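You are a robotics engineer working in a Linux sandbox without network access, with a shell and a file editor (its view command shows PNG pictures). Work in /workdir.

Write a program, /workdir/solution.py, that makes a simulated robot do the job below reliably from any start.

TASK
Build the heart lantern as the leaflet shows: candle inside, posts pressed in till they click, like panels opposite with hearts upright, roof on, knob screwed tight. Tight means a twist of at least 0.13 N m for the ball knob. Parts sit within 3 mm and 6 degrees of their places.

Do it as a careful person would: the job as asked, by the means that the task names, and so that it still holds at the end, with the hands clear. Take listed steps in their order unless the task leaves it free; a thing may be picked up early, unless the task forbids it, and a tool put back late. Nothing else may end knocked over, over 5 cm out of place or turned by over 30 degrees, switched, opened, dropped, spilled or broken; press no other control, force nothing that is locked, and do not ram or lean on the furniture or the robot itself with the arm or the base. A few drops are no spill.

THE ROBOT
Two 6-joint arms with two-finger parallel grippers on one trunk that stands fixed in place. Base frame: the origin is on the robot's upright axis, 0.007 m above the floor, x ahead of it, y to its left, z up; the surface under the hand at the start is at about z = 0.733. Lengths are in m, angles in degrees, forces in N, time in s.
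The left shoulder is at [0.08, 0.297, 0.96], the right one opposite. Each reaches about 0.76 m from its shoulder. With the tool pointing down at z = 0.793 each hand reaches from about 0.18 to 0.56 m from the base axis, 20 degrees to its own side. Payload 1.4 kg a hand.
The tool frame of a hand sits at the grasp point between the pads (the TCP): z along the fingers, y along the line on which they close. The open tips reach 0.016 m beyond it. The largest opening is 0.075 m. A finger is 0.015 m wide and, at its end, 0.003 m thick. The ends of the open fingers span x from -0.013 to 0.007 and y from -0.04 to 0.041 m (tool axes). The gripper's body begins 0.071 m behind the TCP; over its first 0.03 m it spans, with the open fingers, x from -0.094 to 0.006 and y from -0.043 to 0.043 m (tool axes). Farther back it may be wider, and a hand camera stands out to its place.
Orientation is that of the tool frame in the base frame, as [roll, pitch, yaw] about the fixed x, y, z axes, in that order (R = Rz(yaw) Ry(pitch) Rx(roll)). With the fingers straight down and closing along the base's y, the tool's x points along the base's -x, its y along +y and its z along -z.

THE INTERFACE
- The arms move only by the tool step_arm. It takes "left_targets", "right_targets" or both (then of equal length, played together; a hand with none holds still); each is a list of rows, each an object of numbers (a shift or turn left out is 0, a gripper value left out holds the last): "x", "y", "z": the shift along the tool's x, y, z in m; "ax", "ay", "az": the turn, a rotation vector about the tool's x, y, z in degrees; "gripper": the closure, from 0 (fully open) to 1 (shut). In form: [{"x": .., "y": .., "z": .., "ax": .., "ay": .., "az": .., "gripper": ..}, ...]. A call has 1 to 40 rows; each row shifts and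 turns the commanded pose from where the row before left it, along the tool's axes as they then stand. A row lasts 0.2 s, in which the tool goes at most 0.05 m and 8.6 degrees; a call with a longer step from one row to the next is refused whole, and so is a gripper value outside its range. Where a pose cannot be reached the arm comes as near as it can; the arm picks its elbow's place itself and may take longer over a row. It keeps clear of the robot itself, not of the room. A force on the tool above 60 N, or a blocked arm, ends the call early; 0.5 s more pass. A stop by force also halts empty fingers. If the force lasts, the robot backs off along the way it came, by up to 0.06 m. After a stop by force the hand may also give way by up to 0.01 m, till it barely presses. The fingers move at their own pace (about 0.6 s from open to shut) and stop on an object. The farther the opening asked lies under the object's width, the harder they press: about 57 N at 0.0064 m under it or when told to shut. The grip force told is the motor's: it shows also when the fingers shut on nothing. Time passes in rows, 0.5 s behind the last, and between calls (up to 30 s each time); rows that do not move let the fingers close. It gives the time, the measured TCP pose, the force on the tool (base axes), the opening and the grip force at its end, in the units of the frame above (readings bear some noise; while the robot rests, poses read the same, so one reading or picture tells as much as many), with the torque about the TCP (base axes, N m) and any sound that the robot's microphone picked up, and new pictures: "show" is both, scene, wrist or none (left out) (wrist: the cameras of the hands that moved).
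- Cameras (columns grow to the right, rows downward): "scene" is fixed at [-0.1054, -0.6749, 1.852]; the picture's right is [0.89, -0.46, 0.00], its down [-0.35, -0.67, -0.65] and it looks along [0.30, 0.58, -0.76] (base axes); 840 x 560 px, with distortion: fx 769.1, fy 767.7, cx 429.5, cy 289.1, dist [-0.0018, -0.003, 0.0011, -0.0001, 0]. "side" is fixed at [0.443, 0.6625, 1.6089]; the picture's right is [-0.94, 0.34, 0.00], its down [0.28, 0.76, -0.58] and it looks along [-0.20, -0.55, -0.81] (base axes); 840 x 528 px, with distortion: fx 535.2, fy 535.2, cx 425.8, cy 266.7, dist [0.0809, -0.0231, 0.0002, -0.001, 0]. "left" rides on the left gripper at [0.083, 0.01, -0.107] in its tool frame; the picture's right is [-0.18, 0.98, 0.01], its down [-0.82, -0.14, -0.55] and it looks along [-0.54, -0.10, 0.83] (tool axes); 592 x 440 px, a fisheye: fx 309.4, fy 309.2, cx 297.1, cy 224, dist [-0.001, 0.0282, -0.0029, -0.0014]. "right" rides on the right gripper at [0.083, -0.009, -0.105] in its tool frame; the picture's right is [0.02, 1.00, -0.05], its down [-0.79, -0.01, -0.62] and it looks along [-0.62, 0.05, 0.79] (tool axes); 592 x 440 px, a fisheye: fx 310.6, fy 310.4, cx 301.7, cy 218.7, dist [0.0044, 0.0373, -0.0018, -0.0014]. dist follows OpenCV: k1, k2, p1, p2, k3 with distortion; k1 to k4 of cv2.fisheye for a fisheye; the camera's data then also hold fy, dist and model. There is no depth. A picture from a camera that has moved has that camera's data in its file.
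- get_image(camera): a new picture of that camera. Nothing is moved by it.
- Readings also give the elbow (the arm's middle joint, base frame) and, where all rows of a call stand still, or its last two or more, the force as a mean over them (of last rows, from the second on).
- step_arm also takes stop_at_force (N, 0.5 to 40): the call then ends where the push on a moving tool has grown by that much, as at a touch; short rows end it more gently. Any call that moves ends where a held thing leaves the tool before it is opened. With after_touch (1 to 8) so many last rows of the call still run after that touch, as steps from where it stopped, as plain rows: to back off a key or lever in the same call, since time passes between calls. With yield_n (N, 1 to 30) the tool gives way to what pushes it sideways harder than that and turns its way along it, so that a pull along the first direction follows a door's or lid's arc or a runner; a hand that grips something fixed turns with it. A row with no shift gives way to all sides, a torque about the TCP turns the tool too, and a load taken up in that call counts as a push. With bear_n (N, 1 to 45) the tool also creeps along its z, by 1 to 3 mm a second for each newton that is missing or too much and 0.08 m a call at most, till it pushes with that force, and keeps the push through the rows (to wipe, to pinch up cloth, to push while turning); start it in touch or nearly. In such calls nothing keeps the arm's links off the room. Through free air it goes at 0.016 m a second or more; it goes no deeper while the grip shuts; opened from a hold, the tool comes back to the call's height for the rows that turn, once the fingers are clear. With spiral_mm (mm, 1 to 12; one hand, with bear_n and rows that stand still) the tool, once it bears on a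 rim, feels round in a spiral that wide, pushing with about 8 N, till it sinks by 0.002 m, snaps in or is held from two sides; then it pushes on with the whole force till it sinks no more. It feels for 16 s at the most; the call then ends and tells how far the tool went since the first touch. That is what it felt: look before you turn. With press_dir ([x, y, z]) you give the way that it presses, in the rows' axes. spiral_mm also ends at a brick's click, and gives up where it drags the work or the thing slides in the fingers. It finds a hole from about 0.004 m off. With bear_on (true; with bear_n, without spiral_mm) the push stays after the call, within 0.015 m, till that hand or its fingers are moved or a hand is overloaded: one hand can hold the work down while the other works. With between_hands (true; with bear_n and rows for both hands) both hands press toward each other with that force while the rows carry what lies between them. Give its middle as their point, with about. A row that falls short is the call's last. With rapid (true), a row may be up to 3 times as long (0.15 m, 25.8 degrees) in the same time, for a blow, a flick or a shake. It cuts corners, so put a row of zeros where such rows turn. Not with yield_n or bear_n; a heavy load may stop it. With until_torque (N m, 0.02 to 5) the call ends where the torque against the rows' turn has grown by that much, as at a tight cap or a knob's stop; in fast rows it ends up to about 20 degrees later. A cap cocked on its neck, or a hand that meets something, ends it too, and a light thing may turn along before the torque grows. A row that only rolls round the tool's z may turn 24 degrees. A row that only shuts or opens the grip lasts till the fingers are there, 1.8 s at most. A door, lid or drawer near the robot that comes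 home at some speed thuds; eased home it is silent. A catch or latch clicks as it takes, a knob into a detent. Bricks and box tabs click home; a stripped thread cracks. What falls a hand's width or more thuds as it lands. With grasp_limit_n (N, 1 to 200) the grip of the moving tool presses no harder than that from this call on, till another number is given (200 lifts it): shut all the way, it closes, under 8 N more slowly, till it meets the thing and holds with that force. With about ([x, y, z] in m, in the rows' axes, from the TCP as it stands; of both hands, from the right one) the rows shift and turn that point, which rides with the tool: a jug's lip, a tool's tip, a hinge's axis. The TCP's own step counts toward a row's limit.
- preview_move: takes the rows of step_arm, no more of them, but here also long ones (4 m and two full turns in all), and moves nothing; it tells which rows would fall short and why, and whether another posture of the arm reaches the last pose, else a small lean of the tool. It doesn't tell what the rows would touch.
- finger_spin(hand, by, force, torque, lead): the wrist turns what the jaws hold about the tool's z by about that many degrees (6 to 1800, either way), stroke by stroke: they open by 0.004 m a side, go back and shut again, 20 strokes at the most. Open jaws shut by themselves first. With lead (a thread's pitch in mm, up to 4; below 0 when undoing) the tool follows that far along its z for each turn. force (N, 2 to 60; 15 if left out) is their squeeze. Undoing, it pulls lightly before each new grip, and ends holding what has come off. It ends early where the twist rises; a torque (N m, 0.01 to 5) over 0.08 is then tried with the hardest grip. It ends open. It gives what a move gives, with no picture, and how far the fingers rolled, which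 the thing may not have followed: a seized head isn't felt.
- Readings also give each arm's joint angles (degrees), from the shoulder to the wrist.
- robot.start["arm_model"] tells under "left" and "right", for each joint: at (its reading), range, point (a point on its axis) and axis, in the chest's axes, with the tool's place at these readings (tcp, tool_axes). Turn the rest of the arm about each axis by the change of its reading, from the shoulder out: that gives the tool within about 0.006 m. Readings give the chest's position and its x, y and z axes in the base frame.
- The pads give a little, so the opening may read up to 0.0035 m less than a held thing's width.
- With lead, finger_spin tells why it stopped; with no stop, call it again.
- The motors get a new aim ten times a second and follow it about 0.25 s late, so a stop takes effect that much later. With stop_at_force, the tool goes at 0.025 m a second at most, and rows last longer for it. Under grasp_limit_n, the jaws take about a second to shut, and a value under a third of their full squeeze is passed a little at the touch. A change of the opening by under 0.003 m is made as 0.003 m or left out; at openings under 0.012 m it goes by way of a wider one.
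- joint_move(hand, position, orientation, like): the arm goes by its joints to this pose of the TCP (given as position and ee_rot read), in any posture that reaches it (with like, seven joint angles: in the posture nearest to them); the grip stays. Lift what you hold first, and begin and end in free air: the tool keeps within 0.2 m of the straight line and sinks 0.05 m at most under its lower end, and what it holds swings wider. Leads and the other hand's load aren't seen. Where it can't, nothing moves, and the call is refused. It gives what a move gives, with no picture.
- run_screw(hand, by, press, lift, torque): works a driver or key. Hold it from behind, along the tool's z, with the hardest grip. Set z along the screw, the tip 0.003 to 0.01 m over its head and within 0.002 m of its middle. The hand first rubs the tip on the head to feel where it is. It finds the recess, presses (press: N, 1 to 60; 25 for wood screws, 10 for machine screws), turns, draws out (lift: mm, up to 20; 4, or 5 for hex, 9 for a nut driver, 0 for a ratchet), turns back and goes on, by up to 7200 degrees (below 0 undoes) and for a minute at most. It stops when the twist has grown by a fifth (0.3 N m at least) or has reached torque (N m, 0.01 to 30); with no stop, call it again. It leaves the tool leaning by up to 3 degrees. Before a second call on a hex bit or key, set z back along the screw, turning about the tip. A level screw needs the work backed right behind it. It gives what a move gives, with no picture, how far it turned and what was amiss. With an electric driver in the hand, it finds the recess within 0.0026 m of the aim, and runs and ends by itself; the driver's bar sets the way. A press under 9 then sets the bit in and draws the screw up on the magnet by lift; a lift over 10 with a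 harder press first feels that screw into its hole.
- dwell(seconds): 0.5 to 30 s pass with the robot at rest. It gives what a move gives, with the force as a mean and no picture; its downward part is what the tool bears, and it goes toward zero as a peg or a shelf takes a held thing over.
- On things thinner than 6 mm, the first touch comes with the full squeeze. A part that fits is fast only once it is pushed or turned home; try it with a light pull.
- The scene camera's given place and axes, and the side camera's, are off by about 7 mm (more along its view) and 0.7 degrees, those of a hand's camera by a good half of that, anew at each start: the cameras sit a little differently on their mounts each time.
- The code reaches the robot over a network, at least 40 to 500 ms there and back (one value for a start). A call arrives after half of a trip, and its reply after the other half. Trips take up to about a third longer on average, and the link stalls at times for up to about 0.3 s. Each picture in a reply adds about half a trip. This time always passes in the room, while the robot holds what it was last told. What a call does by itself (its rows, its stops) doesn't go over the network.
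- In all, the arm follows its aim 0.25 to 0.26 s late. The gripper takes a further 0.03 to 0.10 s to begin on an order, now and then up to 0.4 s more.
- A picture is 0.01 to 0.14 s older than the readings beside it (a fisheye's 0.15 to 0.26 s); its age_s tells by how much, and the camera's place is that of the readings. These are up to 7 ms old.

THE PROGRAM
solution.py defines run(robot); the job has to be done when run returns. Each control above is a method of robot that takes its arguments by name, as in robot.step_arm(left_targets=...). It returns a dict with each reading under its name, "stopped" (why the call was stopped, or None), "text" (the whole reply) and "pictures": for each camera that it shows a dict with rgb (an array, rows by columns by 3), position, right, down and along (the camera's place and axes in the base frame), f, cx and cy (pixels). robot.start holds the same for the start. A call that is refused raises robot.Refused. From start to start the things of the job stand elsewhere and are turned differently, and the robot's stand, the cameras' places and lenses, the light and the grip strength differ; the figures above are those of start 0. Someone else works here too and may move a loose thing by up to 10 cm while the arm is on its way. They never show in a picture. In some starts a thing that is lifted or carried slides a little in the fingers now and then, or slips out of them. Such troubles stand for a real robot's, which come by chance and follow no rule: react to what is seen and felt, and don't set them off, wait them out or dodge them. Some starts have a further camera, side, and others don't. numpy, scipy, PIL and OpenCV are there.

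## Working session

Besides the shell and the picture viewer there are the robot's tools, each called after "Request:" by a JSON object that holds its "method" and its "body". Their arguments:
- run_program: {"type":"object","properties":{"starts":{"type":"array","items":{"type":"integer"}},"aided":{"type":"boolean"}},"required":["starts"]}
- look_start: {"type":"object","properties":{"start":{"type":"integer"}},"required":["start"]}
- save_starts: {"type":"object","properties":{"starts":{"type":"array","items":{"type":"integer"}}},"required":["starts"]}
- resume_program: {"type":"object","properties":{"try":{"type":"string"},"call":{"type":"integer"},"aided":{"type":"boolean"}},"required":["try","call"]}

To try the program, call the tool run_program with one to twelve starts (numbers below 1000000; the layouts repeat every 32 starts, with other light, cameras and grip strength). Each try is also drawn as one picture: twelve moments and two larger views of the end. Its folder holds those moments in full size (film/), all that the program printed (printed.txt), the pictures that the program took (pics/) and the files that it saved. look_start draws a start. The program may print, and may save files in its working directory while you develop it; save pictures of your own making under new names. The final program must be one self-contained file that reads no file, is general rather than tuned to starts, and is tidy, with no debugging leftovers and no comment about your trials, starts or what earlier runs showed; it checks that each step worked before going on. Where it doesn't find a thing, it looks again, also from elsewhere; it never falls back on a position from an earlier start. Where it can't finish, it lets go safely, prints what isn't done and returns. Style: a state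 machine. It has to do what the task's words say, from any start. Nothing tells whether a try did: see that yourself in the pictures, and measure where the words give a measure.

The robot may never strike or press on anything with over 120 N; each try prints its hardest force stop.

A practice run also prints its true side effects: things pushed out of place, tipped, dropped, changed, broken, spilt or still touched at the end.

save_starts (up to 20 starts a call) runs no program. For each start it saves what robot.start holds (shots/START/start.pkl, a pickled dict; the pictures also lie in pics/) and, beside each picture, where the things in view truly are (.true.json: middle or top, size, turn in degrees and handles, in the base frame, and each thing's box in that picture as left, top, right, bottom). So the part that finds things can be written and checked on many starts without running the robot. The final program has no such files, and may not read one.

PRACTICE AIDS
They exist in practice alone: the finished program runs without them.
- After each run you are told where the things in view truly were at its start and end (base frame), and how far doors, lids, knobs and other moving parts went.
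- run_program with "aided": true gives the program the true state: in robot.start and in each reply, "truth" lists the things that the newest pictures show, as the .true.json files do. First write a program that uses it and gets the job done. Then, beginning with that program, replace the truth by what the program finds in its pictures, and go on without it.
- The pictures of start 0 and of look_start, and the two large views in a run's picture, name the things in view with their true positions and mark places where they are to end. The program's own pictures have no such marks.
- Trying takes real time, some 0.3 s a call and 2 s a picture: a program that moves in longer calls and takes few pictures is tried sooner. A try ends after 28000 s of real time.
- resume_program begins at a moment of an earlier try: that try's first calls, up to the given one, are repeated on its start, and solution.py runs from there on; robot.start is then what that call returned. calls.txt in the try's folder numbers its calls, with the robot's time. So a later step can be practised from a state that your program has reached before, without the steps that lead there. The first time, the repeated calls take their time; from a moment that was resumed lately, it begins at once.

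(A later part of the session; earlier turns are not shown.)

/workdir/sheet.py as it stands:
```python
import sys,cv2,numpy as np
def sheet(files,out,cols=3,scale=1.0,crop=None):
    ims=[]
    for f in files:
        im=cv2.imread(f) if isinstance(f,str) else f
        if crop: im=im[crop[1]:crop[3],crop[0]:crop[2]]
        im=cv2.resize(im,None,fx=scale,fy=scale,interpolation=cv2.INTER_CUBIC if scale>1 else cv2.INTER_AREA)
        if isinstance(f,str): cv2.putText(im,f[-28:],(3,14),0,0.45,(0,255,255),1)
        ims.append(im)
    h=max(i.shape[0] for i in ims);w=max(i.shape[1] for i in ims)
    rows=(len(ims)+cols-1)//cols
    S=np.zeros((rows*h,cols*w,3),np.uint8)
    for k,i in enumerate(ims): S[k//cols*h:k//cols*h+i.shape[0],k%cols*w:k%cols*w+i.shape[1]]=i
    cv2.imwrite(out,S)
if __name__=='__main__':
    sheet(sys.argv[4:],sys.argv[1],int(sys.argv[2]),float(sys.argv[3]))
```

View /workdir/v/a.png

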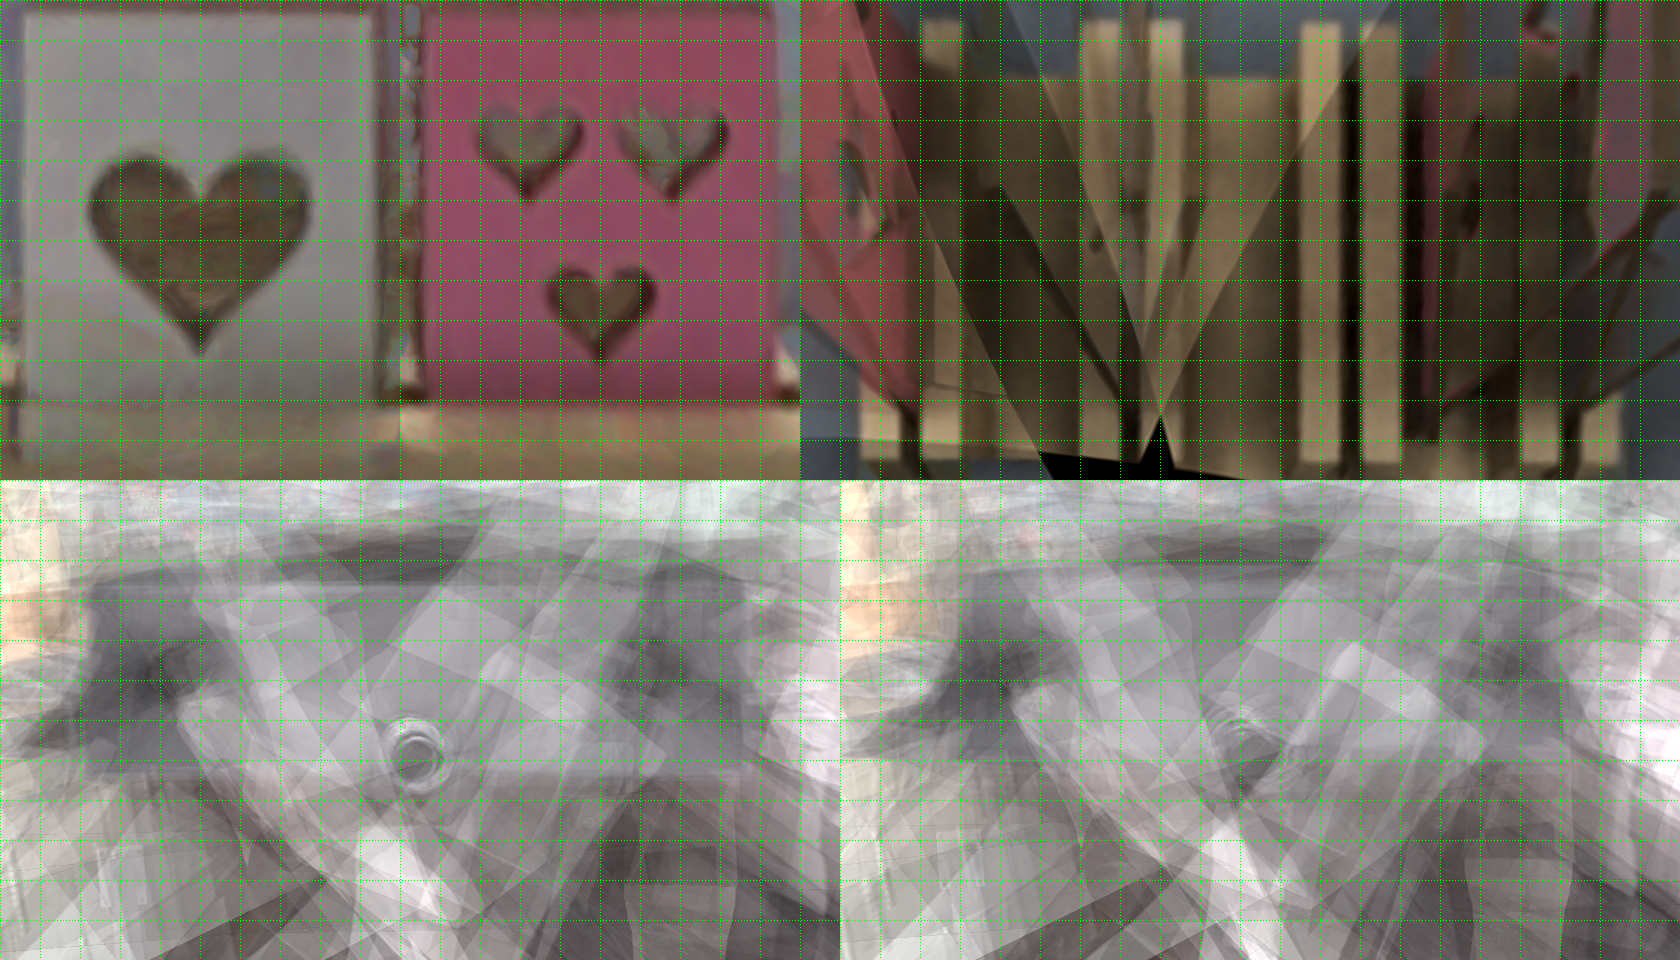

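```bash
cd /workdir; cat dev/base.py dev/vis0.py dev/ba.py t8.py t5.py t3.py
```

```text
import numpy as np, cv2, pickle, time, os
from scipy.spatial.transform import Rotation as Rot
np.set_printoptions(precision=4,suppress=True,linewidth=200)
def rotv(v): return cv2.Rodrigues(np.asarray(v,float))[0]
def logv(R): return Rot.from_matrix(R).as_rotvec()
def Rx(d): return rotv([np.radians(d),0,0])
def Ry(d): return rotv([0,np.radians(d),0])
def Rz(d): return rotv([0,0,np.radians(d)])
def pose(R=None,p=(0,0,0)):
    T=np.eye(4)
    if R is not None: T[:3,:3]=R
    T[:3,3]=p; return T
def inv(T): return pose(T[:3,:3].T,-T[:3,:3].T@T[:3,3])
def app(T,P): return np.asarray(P,float)@T[:3,:3].T+T[:3,3]
def ortho(R):
    u,_,v=np.linalg.svd(R); return u@v
DOWN=np.diag([-1.,1,-1])
def tool(yaw,tilt): return Rz(yaw)@Ry(-tilt)@DOWN
def read(r,h): return pose(Rot.from_euler('xyz',r[h+'_ee_rot'],degrees=True).as_matrix(),r[h+'_position'])
class Cam:
    def __init__(s,p):
        s.rgb=p.get('rgb'); s.T=pose(ortho(np.array([p['right'],p['down'],p['along']]).T),p['position'])
        s.f=np.array([p['f'],p.get('fy',p['f'])]); s.c=np.array([p['cx'],p['cy']]); s.k=np.array(p.get('dist',np.zeros(5)),float); s.fish=p.get('model')=='fisheye'
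    def pix(s,P):
        P=np.asarray(P,float); x,y,z=P[...,0],P[...,1],P[...,2]; k=s.k
        if s.fish:
            r=np.hypot(x,y)+1e-12; t=np.arctan2(r,z); t2=np.minimum(t*t,2.5)
            g=t*(1+t2*(k[0]+t2*(k[1]+t2*(k[2]+t2*k[3]))))/r
            return np.stack([x*g,y*g],-1)*s.f+s.c
        z=np.maximum(z,1e-3); x=x/z;y=y/z;r2=np.minimum(x*x+y*y,1.5);g=1+r2*(k[0]+r2*(k[1]+r2*k[4]))
        return np.stack([x*g+2*k[2]*x*y+k[3]*(r2+2*x*x),y*g+k[2]*(r2+2*y*y)+2*k[3]*x*y],-1)*s.f+s.c
    def ray(s,uv):
        d=(np.asarray(uv,float)-s.c)/s.f;k=s.k
        if s.fish:
            r=np.linalg.norm(d,axis=-1)+1e-12;t=r.copy()
            for _ in range(8):
                t2=t*t;t=r/(1+t2*(k[0]+t2*(k[1]+t2*(k[2]+t2*k[3]))))
            return np.concatenate([d*(np.sin(t)/r)[...,None],np.cos(t)[...,None]],-1)
        P=np.concatenate([d,np.ones(d.shape[:-1]+(1,))],-1)
        for _ in range(8): P[...,:2]+=d-(s.pix(P)-s.c)/s.f
        return P/np.linalg.norm(P,axis=-1,keepdims=True)
class Kin:
    def __init__(s,m,chest):
        i=[0,1,3,4,5,6]
        s.q0=np.array(m['at'])[i]; s.lim=np.array(m['range'])[i]; s.P=np.array(m['point'])[i]+chest
        s.A=np.array(m['axis'])[i]; s.A/=np.linalg.norm(s.A,axis=1)[:,None]
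        s.T0=pose(ortho(np.array(m['tool_axes']).T),np.array(m['tcp'])+chest)
        P,A=s.P,s.A
        t=np.linalg.lstsq(np.c_[A[4],-A[5]],P[5]-P[4],rcond=None)[0]
        W=P[4]+t[0]*A[4]; s.W=app(inv(s.T0),W)
        s.l=[np.linalg.norm((P[1]-P[0])[:2]),np.linalg.norm(P[2]-P[1]),np.linalg.norm(P[3]-P[2]),np.linalg.norm(W-P[3])]
        s.sg=np.ones(6); s.off=np.zeros(6)
        a=s.ik(s.T0)[0]; s.sg=np.sign(s.ik(s.fk(s.q0+1))[0]-a); s.off=s.q0-s.sg*a
    def fk(s,q):
        T=np.eye(4)
        for p,a,d in zip(s.P,s.A,np.radians(q-s.q0)):
            R=rotv(a*d); T=T@pose(R,p-R@p)
        return T@s.T0
    def ik(s,T):
        R=T[...,:3,:3]; W=R@s.W+T[...,:3,3]-[s.P[0,0],s.P[0,1],s.P[1,2]]
        a=np.arctan2(W[...,1],W[...,0]); c,n=np.cos(a),np.sin(a)
        rad=lambda v:v[...,0]*c+v[...,1]*n
        lat=lambda v:v[...,1]*c-v[...,0]*n
        z=R[...,2]; pit=np.arctan2(rad(z),-z[...,2]); side=np.arcsin(np.clip(lat(z),-1,1)); roll=np.arctan2(lat(R[...,0]),lat(R[...,1]))
        r=rad(W)-s.l[0]-s.l[3]*np.sin(pit); h=W[...,2]+s.l[3]*np.cos(pit); d=np.hypot(r,h); l1,l2=s.l[1:3]
        bend=np.arccos(np.clip((d*d-l1*l1-l2*l2)/(2*l1*l2),-1,1))
        up=np.arctan2(r,h)-np.arctan2(l2*np.sin(bend),l1+l2*np.cos(bend))
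        q=np.degrees(np.stack([a,up,bend,np.pi-pit-up-bend,side,roll],-1))*s.sg+s.off
        m=np.minimum(q-s.lim[:,0],s.lim[:,1]-q)
        m[...,2]-=np.maximum(d-l1-l2,0)*1000
        return q,m
class Bot:
    def __init__(s,robot):
        s.robot=robot; s.r=robot.start; s.log=[('start',{},robot.start)]
        s.cmd={h:read(s.r,h) for h in('left','right')}
        if 'arm_model' in s.r: s.kin={h:Kin(s.r['arm_model'][h],np.array(s.r['chest position'])) for h in s.cmd}
    def call(s,name,**k):
        r=getattr(s.robot,name)(**k); r['cmd']={h:T.copy() for h,T in s.cmd.items()}; s.log.append((name,k,r))
        if 'left_position' in r: s.r=r
        if r['stopped']: print('STOP',len(s.log)-1,r['stopped'])
        return r
    def rows(s,h,T,step=0.04,turn=8):
        A=s.cmd[h]; w=logv(A[:3,:3].T@T[:3,:3]); d=T[:3,3]-A[:3,3]
        n=int(max(1,np.ceil(np.linalg.norm(d)/step),np.ceil(np.degrees(np.linalg.norm(w))/turn))); out=[];B=A
        for i in range(1,n+1):
            C=pose(A[:3,:3]@rotv(w*i/n),A[:3,3]+d*i/n);D=inv(B)@C
            t=D[:3,3].round(4); a=np.degrees(logv(D[:3,:3])).round(1); B=B@pose(rotv(np.radians(a)),t)
            out.append(dict(zip(['x','y','z','ax','ay','az'],map(float,np.r_[t,a]))))
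        s.cmd[h]=B; return out
    def go(s,h,*Ts,g=None,wait=0,step=0.04,**k):
        rows=sum((s.rows(h,T,step) for T in Ts),[])+[{'x':0.0} for _ in range(wait)]
        if g is not None: rows[0]['gripper']=g
        return s.call('step_arm',**{h+'_targets':rows},**k)
    def err(s,h):
        T=read(s.r,h);C=s.cmd[h]; return np.r_[(T[:3,3]-C[:3,3])*1000,np.degrees(logv(T[:3,:3]@C[:3,:3].T))].round(2)
    def save(s): pickle.dump(s.log,open('log.pkl','wb'))
from base import *
MM=1e-3
X,Y,Z=np.eye(3)
def unit(v): v=np.asarray(v,float); return v/(np.linalg.norm(v,axis=-1,keepdims=True)+1e-12)
class Shape:
    def __init__(s): s.rows=[]; s.solids=[]; s.cyl=[]; s.ball=[]
    def line(s,a,b,n1,n2,n=None,tag=0):
        a,b=np.array(a,float),np.array(b,float); L=np.linalg.norm(b-a); n=n or max(1,int(round(L/5)))
        for t in (np.arange(n)+1)/(n+1): s.rows.append(np.r_[(a+(b-a)*t)*MM,(b-a)/L,n1,n2,tag])
    def circle(s,r,z,n1,side,n=40,tag=0):
        for a in np.arange(n)*2*np.pi/n:
            u=np.array([np.cos(a),np.sin(a),0]); s.rows.append(np.r_[(u*r+Z*z)*MM,np.cross(Z,u),n1,u*side if side else n1,tag])
    def solid(s,lo,hi): s.solids.append(np.array([lo,hi])*MM)
    def box(s,hx,hy,z0,z1,nx=20,ny=20,nz=3,c=(0,0,0),tag=0):
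        c=np.array(c,float)
        for u,v,a,b,n in((X,Y,hx,hy,ny),(Y,-X,hy,hx,nx),(-X,-Y,hx,hy,ny),(-Y,X,hy,hx,nx)):
            s.line(c+u*a-v*b+Z*z1,c+u*a+v*b+Z*z1,Z,u,n,tag); s.line(c+u*a-v*b+Z*z0,c+u*a+v*b+Z*z0,-Z,u,n,tag+1); s.line(c+u*a+v*b+Z*z0,c+u*a+v*b+Z*z1,u,v,nz,tag+2)
        s.solid(c+[-hx,-hy,z0],c+[hx,hy,z1])
    def all(s,eye):
        R=list(s.rows)
        for r,z0,z1,n in s.cyl:
            d=np.hypot(*eye[:2]); a0=np.arctan2(eye[1],eye[0]); da=np.arccos(min(1,r*MM/d))
            for a in(a0-da,a0+da):
                for t in (np.arange(n)+1)/(n+1):
                    p=np.array([r*np.cos(a),r*np.sin(a),z0+(z1-z0)*t])*MM; e=unit(eye-p); R.append(np.r_[p,Z,e,e,20])
        for r,z in s.ball:
            r*=MM;c=Z*z*MM; d=np.linalg.norm(eye-c); e=(eye-c)/d; u=unit(np.cross(e,[.3,.9,.01])); v=np.cross(e,u)
            for a in np.arange(24)*np.pi/12: R.append(np.r_[c+e*r*r/d+(u*np.cos(a)+v*np.sin(a))*r*np.sqrt(1-r*r/d/d),v*np.cos(a)-u*np.sin(a),e,e,21])
        return np.array(R)
Q=[(X,Y),(Y,-X),(-X,-Y),(-Y,X)]
DIM=dict(bh=25,bw=68,H=49,hw=5.6,ri=23.5,ro=26,rz=31,pw=10,gw=2.7,gd=5,ch=62,cr=22.5,rw=71,r0=8,r1=16,rin=67,kw=16,k0=42,k1=62,pt=2,pl=44,kr=15)
def shapes(d):
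    S={}
    s=S['lantern base']=Shape(); s.box(d['bw'],d['bw'],0,d['bh'],24,24)
    for a,b in Q:
        c=(a+b)*d['H']+Z*d['bh']
        for u,v in Q: s.line(c+(u-v*.8)*d['hw'],c+(u+v*.8)*d['hw'],Z,Z,3,3)
    s.circle(d['ri'],d['rz'],Z,0,tag=4); s.circle(d['ro'],d['rz'],Z,0,tag=5)
    s=S['lantern post']=Shape(); w,g,e=d['pw'],d['gw'],d['pw']-d['gd']
    for u,v in Q:
        s.line((u+v)*w+Z*12,(u+v)*w+Z*132,u,v,16,0)
        for k in(1,-1):
            s.line(u*w+v*g*k+Z*12,u*w+v*g*k+Z*132,u,u,16,1)
            s.line(u*w+v*g*k+Z*132,u*w+v*w*k+Z*132,Z,u,2,2); s.line(u*w+v*g*k+Z*12,u*w+v*w*k+Z*12,-Z,u,2,3)
            s.line(u*w+v*g*k+Z*132,u*e+v*g*k+Z*132,Z,Z,1,4)
        s.line(u*e-v*g+Z*132,u*e+v*g+Z*132,Z,Z,1,5)
    s.solid([-w,-w,12],[w,w,132])
    s=S['lantern panel']=Shape(); s.box(d['pl'],d['pt'],0,117,16,1,18)
    s=S['flameless candle']=Shape(); s.circle(d['cr'],d['ch'],Z,1); s.circle(d['cr'],0,-Z,1,tag=1); s.cyl.append((d['cr'],0,d['ch'],10)); s.solid([-15,-15,0],[15,15,d['ch']])
    s=S['ball knob']=Shape(); s.ball.append((d['kr'],12.65))
    s=S['lantern roof']=Shape(); s.box(d['rw'],d['rw'],d['r0'],d['r1'],24,24,1); s.box(d['kw'],d['kw'],d['k0'],d['k1'],6,6,3,tag=3)
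    for u,v in Q: s.line((u-v)*d['rin']+Z*d['r1'],(u+v)*d['rin']+Z*d['r1'],unit(u+2*Z),unit(u+2*Z),20,6)
    s=S['post rack']=Shape(); s.box(115,30,0,21,30,8,2)
    s=S['panel rack']=Shape(); s.box(100,55,0,8,24,14,1); s.solid([-88,-54,0],[88,54,28])
    return S
def tpose(t):
    return pose(Rz(t['yaw']),[*t['centre'][:2],(t['foot_top_z'][0]*2+t['centre'][2]-t['size'][2]/2)/3])
def visible(objs,S,sc,i,Tc):
    n,T=objs[i]; eye=app(inv(T),Tc[:3,3])/sc; R=S[n].all(eye); e=unit(eye-R[:,:3])
    f1,f2=(e*R[:,6:9]).sum(1),(e*R[:,9:12]).sum(1); ok=(np.maximum(f1,f2)>0.15)
    P=app(T,R[:,:3]*sc)
    for m,U in objs:
        Ui=inv(U); p=app(Ui,P)/sc; d=unit(app(Ui,Tc[:3,3])/sc-p)+1e-9
        for lo,hi in S[m].solids:
            a,b=(lo+2e-4-p)/d,(hi-2e-4-p)/d; t0=np.minimum(a,b).max(1); t1=np.maximum(a,b).min(1); ok&=~((t1>t0)&(t1>0.002))
    return ok,P,R[:,3:6]@T[:3,:3].T,R[:,12]
def proj(cam,Tc,P,D):
    Pc=app(inv(Tc),P); uv=cam.pix(Pc); t=unit(cam.pix(Pc+1e-4*D@Tc[:3,:3])-uv); h,w=cam.rgb.shape[:2]
    return uv,np.c_[-t[:,1],t[:,0]],(Pc[:,2]>0.02)&(uv>4).all(1)&(uv<[w-5,h-5]).all(1)
def measure(img,uv,n,R):
    t=np.arange(-R-2,R+2.01,.5); tg=np.c_[n[:,1],-n[:,0]]; prof=0
    for o in(-1.2,0,1.2):
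        m=(uv[:,None]+n[:,None]*t[None,:,None]+tg[:,None]*o).astype(np.float32); prof=prof+cv2.remap(img,m,None,cv2.INTER_CUBIC,borderMode=cv2.BORDER_REPLICATE)/3
    g=np.linalg.norm((prof[:,4:]+prof[:,3:-1]-prof[:,1:-3]-prof[:,:-4])/3,axis=2); t=t[3:-3]
    a,b,c=g[:,:-2],g[:,1:-1],g[:,2:]; pk=(b>=a)&(b>c); sc=pk*np.sqrt(b)*np.exp(-.5*(t/(R*.7))**2); k=sc.argmax(1); i=np.arange(len(k))
    a,b,c=a[i,k],b[i,k],c[i,k]
    return t[k]+.25*(a-c)/(a-2*b+c-1e-9),np.where(pk[i,k],b,0)
def shift_search(img,uv,n,R):
    g=cv2.GaussianBlur(img,(0,0),1.8); gx=cv2.Sobel(g,-1,1,0)/8; gy=cv2.Sobel(g,-1,0,1)/8
    xx,yy,xy=(gx*gx).sum(2),(gy*gy).sum(2),(gx*gy).sum(2); m=xx+yy+25
    A,B=[np.pad(a,R) for a in((xx-yy)/m,2*xy/m)]; acc=np.zeros((2*R+1,2*R+1),np.float32)
    for (x,y),(c,s) in zip(uv.round().astype(int),n): acc+=A[y:y+2*R+1,x:x+2*R+1]*(c*c-s*s)+B[y:y+2*R+1,x:x+2*R+1]*(2*c*s)
    j,i=np.unravel_index(acc.argmax(),acc.shape); return np.array([i-R,j-R]),acc.max()/len(uv)
def gather(cam,Tc,objs,S,sc):
    out=[]
    for i in range(len(objs)):
        ok,P,D,tag=visible(objs,S,sc,i,Tc); uv,n,ins=proj(cam,Tc,P,D); ok&=ins
        if getattr(cam,'mask',None) is not None: ok[ok]&=cam.mask[uv[ok,1].astype(int),uv[ok,0].astype(int)]==0
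        k=np.nonzero(ok)[0]; out.append((np.full(len(k),i),k,P[k],uv[k],n[k],tag[k]))
    return [np.concatenate(a) for a in zip(*out)]
def bump(T,d): return pose(rotv(d[3:])@T[:3,:3],T[:3,3]+d[:3])
def fitcam(cam,objs,S,sc,R=40):
    from scipy.optimize import least_squares
    img=cam.img=cv2.GaussianBlur(cam.rgb.astype(np.float32),(0,0),0.6); best=None
    for roll in ((-5,-2.5,0,2.5,5) if cam.fish else (0,)):
        Tc=cam.T@pose(Rz(roll))
        for RR in (R,8):
            o,k,P,uv,n,tag=gather(cam,Tc,objs,S,sc)
            if len(o)<100: return None,0
            d,q=shift_search(img,uv,n,RR); Tc=Tc@pose(Rot.align_vectors(cam.ray(uv),cam.ray(uv+d))[0].as_matrix())
        if best is None or q>best[0]: best=q,Tc
    Tc=best[1]
    for RR in(10,8,6,5,4,3,2,2):
        o,k,P,uv,n,tag=gather(cam,Tc,objs,S,sc); t,g=measure(img,uv,n,RR); w=np.minimum(g/12,1); tgt=uv+n*t[:,None]
        f=lambda d:((cam.pix(app(inv(bump(Tc,d)),P))-tgt)*n).sum(1)*w
        Tc=bump(Tc,least_squares(f,np.zeros(6),loss='cauchy',f_scale=RR/6,max_nfev=15).x)
    return Tc,np.mean((abs(t)<1)&(g>4))
def overlay(cam,Tc,objs,S,sc,z=2):
    im=cv2.resize(cam.rgb[:,:,::-1],None,fx=z,fy=z,interpolation=cv2.INTER_CUBIC)
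    for p in gather(cam,Tc,objs,S,sc)[3]: cv2.circle(im,tuple((((p+.5)*z-.5)*16).astype(int)),16,(0,255,0),-1,cv2.LINE_AA,4)
    return im
from vis0 import *
def ba(views,objs,dim,sc,free,Rs=(6,5,4,3,3,2,2,2),shapes=shapes,objsig=(.0004,.005,.005)):
    """views: [cam,T]"""
    obj0=[T.copy() for n,T in objs]; objs=list(objs); nv,no=len(views),len(objs); N=6*(nv+no)+len(free)
    for RR in Rs:
        S=shapes(dim); Sd=[shapes({**dim,k:dim[k]+.01}) for k in free]; H=np.eye(N)*1e-3; b=np.zeros(N); res=[]
        for v,(c,Tc) in enumerate(views):
            o,k,P,uv,n,tag=gather(c,Tc,objs,S,sc); t,g=measure(c.img,uv,n,RR); w=np.minimum(g/15,1)**2/(1+(t/(RR/5))**2)
            G=np.stack([((c.pix(app(inv(Tc),P+e*1e-5))-uv)*n).sum(1)/1e-5 for e in np.eye(3)],1)
            w*=np.minimum(np.linalg.norm(G,axis=1)/1200,1)**2
            J=np.zeros((len(P),N)); J[:,6*v:6*v+6]=-np.c_[G,np.cross(P-Tc[:3,3],G)]
            for i,(nm,T) in enumerate(objs):
                m=o==i; J[m,6*(nv+i):6*(nv+i)+6]=np.c_[G[m],np.cross(P[m]-T[:3,3],G[m])]
                eye=app(inv(T),Tc[:3,3])/sc; P0=S[nm].all(eye)[k[m],:3]
                for j in range(len(free)): J[m,6*(nv+no)+j]=((Sd[j][nm].all(eye)[k[m],:3]-P0)@T[:3,:3].T*sc/.01*G[m]).sum(1)
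            H+=J.T@(J*w[:,None]); b+=J.T@(w*t); res.append(t[g>10])
        for i in range(no):
            sl=slice(6*(nv+i),6*(nv+i)+6); W=1/np.r_[[objsig[0]]*3,objsig[1],objsig[1],objsig[2]]**2
            if objs[i][0] in('lantern base','post rack','flameless candle'): W[3:5]=1e9
            H[sl,sl]+=np.diag(W); T=objs[i][1]; b[sl]+=W*np.r_[obj0[i][:3,3]-T[:3,3],logv(obj0[i][:3,:3]@T[:3,:3].T)]
        H[range(6*(nv+no),N),range(6*(nv+no),N)]+=.5
        d=np.linalg.solve(H,b)
        for v in range(nv): views[v][1]=bump(views[v][1],d[6*v:6*v+6])
        for i in range(no): objs[i]=(objs[i][0],bump(objs[i][1],d[6*(nv+i):6*(nv+i)+6]))
        for j,k in enumerate(free): dim[k]+=d[6*(nv+no)+j]
    print(np.median(abs(np.concatenate(res))).round(3),{k:round(float(v),2) for k,v in dim.items()})
    return objs
import sys; sys.path.insert(0,'/workdir/dev')
import ba as B
from ba import *
def measure(img,uv,n,R):
    t=np.arange(-R-2,R+2.01,.5); tg=np.c_[n[:,1],-n[:,0]]; prof=0
    for o in(-1.2,0,1.2):
        m=(uv[:,None]+n[:,None]*t[None,:,None]+tg[:,None]*o).astype(np.float32); prof=prof+cv2.remap(img,m,None,cv2.INTER_CUBIC,borderMode=cv2.BORDER_REPLICATE)/3
    G=lambda p:np.linalg.norm((p[:,4:]+p[:,3:-1]-p[:,1:-3]-p[:,:-4])/3,axis=2)
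    g0=G(prof)[:,1:-1]; g=G(np.maximum(prof/100,0)**2.2); t=t[3:-3]
    a,b,c=g[:,:-2],g[:,1:-1],g[:,2:]; pk=(b>=a)&(b>c); sc=pk*np.sqrt(g0)*np.exp(-.5*(t/(R*.7))**2); k=sc.argmax(1); i=np.arange(len(k))
    a,b,c=a[i,k],b[i,k],c[i,k]
    return t[k]+np.clip(.25*(a-c)/(a-2*b+c-1e-9),-1,1),np.where(pk[i,k],g0[i,k],0)
B.measure=measure
for s in(3,8,23):
    V,objs,sc=pickle.load(open(f'v/V_{s}.pkl','rb'))
    dim={'bh': 23, 'bw': 68, 'H': 50, 'hw': 5.9, 'ri': 24, 'ro': 27, 'rz': 30.5, 'pw': 10, 'gw': 2.5, 'gd': 4.7, 'ch': 57, 'cr': 22.4, 'rw': 71, 'r0': 2.62, 'r1': 14.67, 'rin': 65.71, 'kw': 17.84, 'k0': 40.79, 'k1': 61.07, 'pt': 2, 'pl': 44.0, 'kr': 15}
    ba([[c,T] for i,h,c,T,q in V],objs,dim,sc,list(dim),Rs=(2,2,1.5,1.5,1.5))
import pickle,numpy as np
np.set_printoptions(precision=2,suppress=True,linewidth=200)
data=pickle.load(open('v/cal.pkl','rb'))
keys=list(data[0][2][0]); sizes=[data[0][2][0][k].shape[1] for k in keys]; N=sum(sizes)
sig=np.ones(N); noise=np.ones(6)*.5
for it in range(150):
    E=np.zeros(N); R=[];Xs=[]
    for s,h,F,y in data:
        A=np.concatenate([np.concatenate([f[k] for k in keys],1) for f in F]); nz=np.tile(noise,len(F)); w=1/nz**2*.1
        for _ in range(4):
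            C=np.linalg.inv(A.T@(A*w[:,None])+np.diag(1/sig**2)); x=C@A.T@(w*y.ravel()); r=y.ravel()-A@x; e=np.repeat(((r/nz)**2).reshape(-1,6).mean(1),6); w=1/nz**2/np.maximum(1,e/2.5)**2
        E+=x*x+np.diag(C); R.append((r*r+((A@C)*A).sum(1)).reshape(-1,6)[e[::6]<4]); Xs.append(x)
    sig=np.sqrt(E/len(data)); noise=np.sqrt(np.concatenate(R).mean(0))
print('noise mm,deg',noise/[1,1,1,4,4,4])
U=dict(off=1.5,mt=3,mr=.3,sag=np.array([0,.2,.2,1,1,1]),gain=.02*100,sin=1,sin2=.5,back=.3,gback=.3,base=np.array([3,3,3,.5,.5,.5]),link=2)
i=0;Xs=np.array(Xs)
for k,n in zip(keys,sizes): print(k,'sig',sig[i:i+n]*U[k],'mean',Xs[:,i:i+n].mean(0)*U[k]); i+=n
import sys; sys.path.insert(0,'/workdir/dev')
from ba import *
def frames(K,q):
    T=np.eye(4);P=[];A=[]
    for p,a,d in zip(K.P,K.A,np.radians(q-K.q0)):
        P.append(app(T,p));A.append(T[:3,:3]@a);R=rotv(a*d); T=T@pose(R,p-R@p)
    return np.array(P),np.array(A),T@K.T0
def feats(K,q,c,dq):
    P,A,T=frames(K,q); J=np.r_[np.cross(A,c-P).T*1000*np.pi/180,A.T*4]
    cm=[(P[1]+P[2])/2,(P[2]+P[3])/2,P[3]*.3+P[4]*.7,app(T,K.W),app(T,[-.04,0,-.09])]; ms=[1.3,.9,.45,.4,.6]
    tau=np.array([sum(m*np.cross(x-P[j],[0,0,-9.8])@A[j] for k,(x,m) in enumerate(zip(cm,ms)) if k+1>=j) for j in range(6)])
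    R=T[:3,:3];Z3=np.zeros((3,3))
    return dict(off=J*1.5,mt=np.r_[R,Z3]*3,mr=np.r_[Z3,R*4]*.3,sag=J*tau*[0,.2,.2,1,1,1],gain=J*(q-[0,20,90,50,90,0])*.02,
      sin=np.c_[J*np.sin(np.radians(q)),J*np.cos(np.radians(q))]*1,sin2=np.c_[J*np.sin(2*np.radians(q)),J*np.cos(2*np.radians(q))]*.5,back=J*np.tanh(dq)*.3,gback=J*np.tanh(tau/.03)*.3,
      base=np.c_[np.r_[np.eye(3),Z3]*3,np.r_[np.cross(np.eye(3),c-P[0]).T*17.45,np.eye(3)*4]*.5],
      link=np.r_[unit([P[2]-P[1],P[3]-P[2],P[4]-P[3]]).T,Z3]*2)
data=[]
for s in(0,3,6,8,23):
    log=pickle.load(open(f'runs/00{6 if s else 5}_start{s}/log.pkl','rb')); d=log[0][2]; V=pickle.load(open(f'v/V_{s}.pkl','rb'))[0] if s else pickle.load(open('v/V2.pkl','rb'))
    for h in('left','right'):
        K=Kin(d['arm_model'][h],np.array(d['chest position'])); F=[];y=[]
        for i,hh,c,T,_ in V:
            if hh!=h: continue
            q=K.ik(read(log[i][2],h))[0]; j=max(i-1,0)
            while 'left_position' not in log[j][2]: j-=1
            A,B=read(log[j][2],h),read(log[i][2],h); C=pose(B[:3,:3]@rotv(logv(B[:3,:3].T@A[:3,:3])*.1),B[:3,3]*.9+A[:3,3]*.1)
            F.append(feats(K,q,c.T[:3,3],(q-K.ik(C)[0])*5)); y.append(np.r_[(T[:3,3]-c.T[:3,3])*1000,np.degrees(logv(T[:3,:3]@c.T[:3,:3].T))*4])
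        data.append((s,h,F,np.array(y)))
pickle.dump(data,open('v/cal.pkl','wb'))
for ex in([],['sag'],['gain'],['sin'],['sin2'],['back'],['gback'],['base'],['link'],['sag','gain'],['sag','base'],['sag','sin'],['sag','gain','back','gback'],['sag','gain','back','gback','base','link','sin']):
    out=[];ll=0
    for s,h,F,y in data:
        A=np.concatenate([np.concatenate([f[k] for k in['off','mt','mr']+ex],1) for f in F]); w=np.ones(len(A))
        for _ in range(4):
            H=A.T@(A*w[:,None])+np.eye(A.shape[1])*.4; x=np.linalg.solve(H,A.T@(w*y.ravel())); r=y.ravel()-A@x; w=1/(1+(r/2)**2)
        out.append(np.median(abs(r))*1.48)
    print(ex,np.round(out,2))
```

View /workdir/start0/pics/000_scene.png

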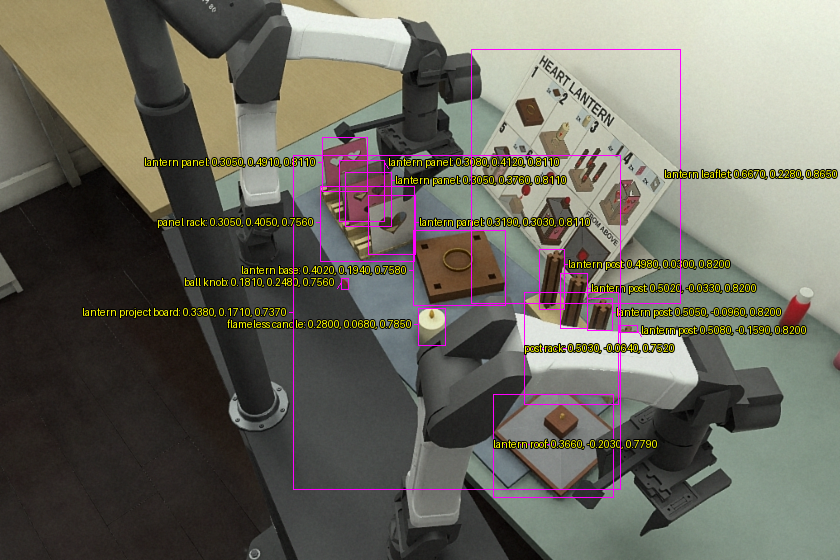

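```bash
cd /workdir && cat plotlay.py truth.py t10.py; ls v runs/005_start0/pics | head -80
```

```text
import cv2,numpy as np,sys
from truth import *
from sheet import sheet
ims=[]
col={'lantern base':(30,80,150),'flameless candle':(0,200,200),'lantern panel':(180,0,255),'lantern post':(0,0,0),'lantern roof':(128,128,128),'ball knob':(0,0,255),'lantern project board':(255,100,0),'panel rack':(0,160,0),'post rack':(0,160,0),'lantern leaflet':(200,200,0)}
for s in range(int(sys.argv[1]),int(sys.argv[2])):
    im=np.full((240,400,3),255,np.uint8)
    P=lambda x,y:(int(200-y*290),int(235-x*290))
    for sg in(1,-1):
        for r in(0.01,0.2,0.45,0.55): cv2.circle(im,P(.06,.3*sg),int(r*290),(220,220,220),1)
    names=[]
    for t in truth(s):
        if t['name'] not in col: print(s,t['name'],t['centre']); continue
        if t['tilt']: print(s,t)
        a=np.radians(t.get('yaw',0));R=np.array([[np.cos(a),-np.sin(a)],[np.sin(a),np.cos(a)]])
        c=np.array([[1,1],[1,-1],[-1,-1],[-1,1]])*np.array(t['size'][:2])/2@R.T+t['centre'][:2]
        cv2.polylines(im,[np.array([P(*p) for p in c])],True,col.get(t['name'],(0,0,0)),1)
        names.append(t['name'])
    cv2.putText(im,str(s),(3,14),0,.5,(0,0,0));cv2.rectangle(im,(0,0),(399,239),(0,0,0))
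    ims.append(im)
    g=lambda n:[t for t in truth(s) if t['name']==n]
    print(s,len(names),g('lantern base')[0]['size'][0],[g(n)[0].get('foot_top_z',[0])[0] for n in('lantern base','ball knob','flameless candle','lantern roof')])
sheet(ims,'v/a.png',4)
import json,glob,pickle,numpy as np
def truth(s):
    T={}
    for f in glob.glob(f'/workdir/shots/{s}/pics/*.true.json'):
        for t in json.load(open(f))['things']:
            T[(t['name'],tuple(t['centre']))]=t
    return [T[k] for k in sorted(T)]
def start(s): return pickle.load(open(f'/workdir/shots/{s}/start.pkl','rb'))
import sys,os; sys.path.insert(0,'/workdir/dev')
from ba import *
from truth import *
exec(open('t8.py').read().split('B.measure=')[0])
zf=np.array([11,7,2,-4,-10,-16,-22,-28,-34.]); xf=-5-(16-zf)*.69
zo=np.array([12,8,3,-2,-7,-12,-18,-24,-30,-36,-42,-48,-54,-58.]); to=np.interp(-zo,[-16,15,48,62],[2,6,17,19]); 
th=np.r_[xf,to,16,-62]
def model(th,gap):
    P=[];D=[];I=[]
    for k in(1,-1):
        for z,x in zip(zf,th[:9]): P.append([x,k*gap/2,z]);D.append([.57,0,.82]);I.append([1,0,-1])
        for z,t,sl in zip(zo,th[9:23],np.gradient(to,zo)): P.append([6,k*(gap/2+t),z]);D.append([0,k*sl,1]);I.append([0,-k,0])
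        P.append([1,k*gap/2+k*.5,th[23]]);D.append([0,1,0]);I.append([0,0,-1])
    return np.array(P)*MM,unit(D),unit(I)
data=[]
for s in sorted(map(int,os.listdir('shots'))):
    d=start(s)
    for h in('left','right'): c=Cam(d['pictures'][h]); data.append([inv(read(d,h))@c.T,[(c,75)]])
for s in(3,6,8,23):
    log=pickle.load(open(f'runs/006_start{s}/log.pkl','rb'))
    for h in('left','right'):
        L=[(Cam(r['pictures'][h]),r[h+'_finger_gap']*1000,read(r,h)) for n,k,r in log if h in r['pictures']]
        data.append([inv(L[0][2])@L[0][0].T,[l[:2] for l in L if l[1]>30]])
for d in data:
    for c,g in d[1]: c.img=cv2.GaussianBlur(c.rgb.astype(np.float32),(0,0),.6)
    c,g=d[1][0]; P,D,I=model(th,g); L=np.log(cv2.GaussianBlur(c.img,(0,0),1).max(2)+20)
    off=np.mgrid[-9:10,-9:10,-9:10].reshape(3,-1).T*MM
    uv,n,_=proj(c,d[0],P,D); n*=np.sign(((c.pix(app(inv(d[0]),P+I*1e-4))-uv)*n).sum(1))[:,None]
    U=c.pix(app(inv(d[0]),P[None]-off[:,None])); f=lambda u:cv2.remap(L,u.astype(np.float32),None,cv2.INTER_LINEAR)
    sc=np.clip(f(U-3*n)-f(U+3*n),-.5,.5).mean(1); d.append(np.r_[off[sc.argmax()],0,0,0])
for RR in(5,4,3,3,2,2):
    H=np.eye(len(th))*.01;b=np.zeros(len(th)); res=[]
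    for d in data:
        T=bump(d[0],d[2]); A=[];B=[];r=[];W=[]
        for c,g in d[1]:
            P,D,I=model(th,g); uv,n,ok=proj(c,T,P,D); t,s=measure(c.img,uv,n,RR); W.append(ok*np.minimum(s/15,1)**2/(1+(t/(RR/4))**2)); r.append(t)
            G=np.stack([((c.pix(app(inv(T),P+e*1e-5))-uv)*n).sum(1)/1e-5 for e in np.eye(3)],1); A.append(-np.c_[G,np.cross(P-T[:3,3],G)])
            B.append(np.stack([((model(th+e,g)[0]-P)*G).sum(1) for e in np.eye(len(th))],1))
        A,B,r,W=map(np.concatenate,(A,B,r,W)); pr=1/np.r_[[.003]*3,[.005]*3]**2*.3; C=np.linalg.inv(A.T@(A*W[:,None])+np.diag(pr)); AB=A.T@(B*W[:,None]); ga=A.T@(W*r)-pr*d[2]
        H+=B.T@(B*W[:,None])-AB.T@C@AB; b+=B.T@(W*r)-AB.T@C@ga; d[3:]=[C,AB,ga]; res.append(np.median(abs(r)))
    dt=np.linalg.solve(H,b); th+=dt
    for d in data: d[2]=d[2]+d[3]@(d[5]-d[4]@dt)
print(np.percentile(res,[50,90,100])); print(zf,th[:9].round(1)); print(zo,th[9:23].round(1),th[23]); M=np.array([d[2] for d in data])*[1e3,1e3,1e3,57,57,57]; print(M.mean(0),M.std(0),abs(M).max(0)); print(M[-8:].round(2))
runs/005_start0/pics:
000_left.json
000_left.png
000_right.json
000_right.png
000_scene.json
000_scene.png
000_side.json
000_side.png
001_left.json
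001_left.png
002_left.json
002_left.png
003_left.json
003_left.png
047_left.json
047_left.png
049_left.json
049_left.png
050_left.json
050_left.png
052_left.json
052_left.png
053_left.json
053_left.png
055_left.json
055_left.png
056_left.json
056_left.png
057_left.json
057_left.png
059_right.json
059_right.png
060_right.json
060_right.png
061_right.json
061_right.png
063_right.json
063_right.png
064_right.json
064_right.png
065_right.json
065_right.png
067_right.json
067_right.png

v:
V.pkl
V2.pkl
V_23.pkl
V_3.pkl
V_6.pkl
V_8.pkl
a.png
b.png
cal.pkl
cols.npy
lay.png
startcams.pkl
```

```bash
cd /workdir && python3 sheet.py v/a.png 3 1 runs/005_start0/pics/0{47,49,50,52,55,57}_left.png runs/005_start0/pics/0{59,61,64}_right.png
```

```text
(no output)
```

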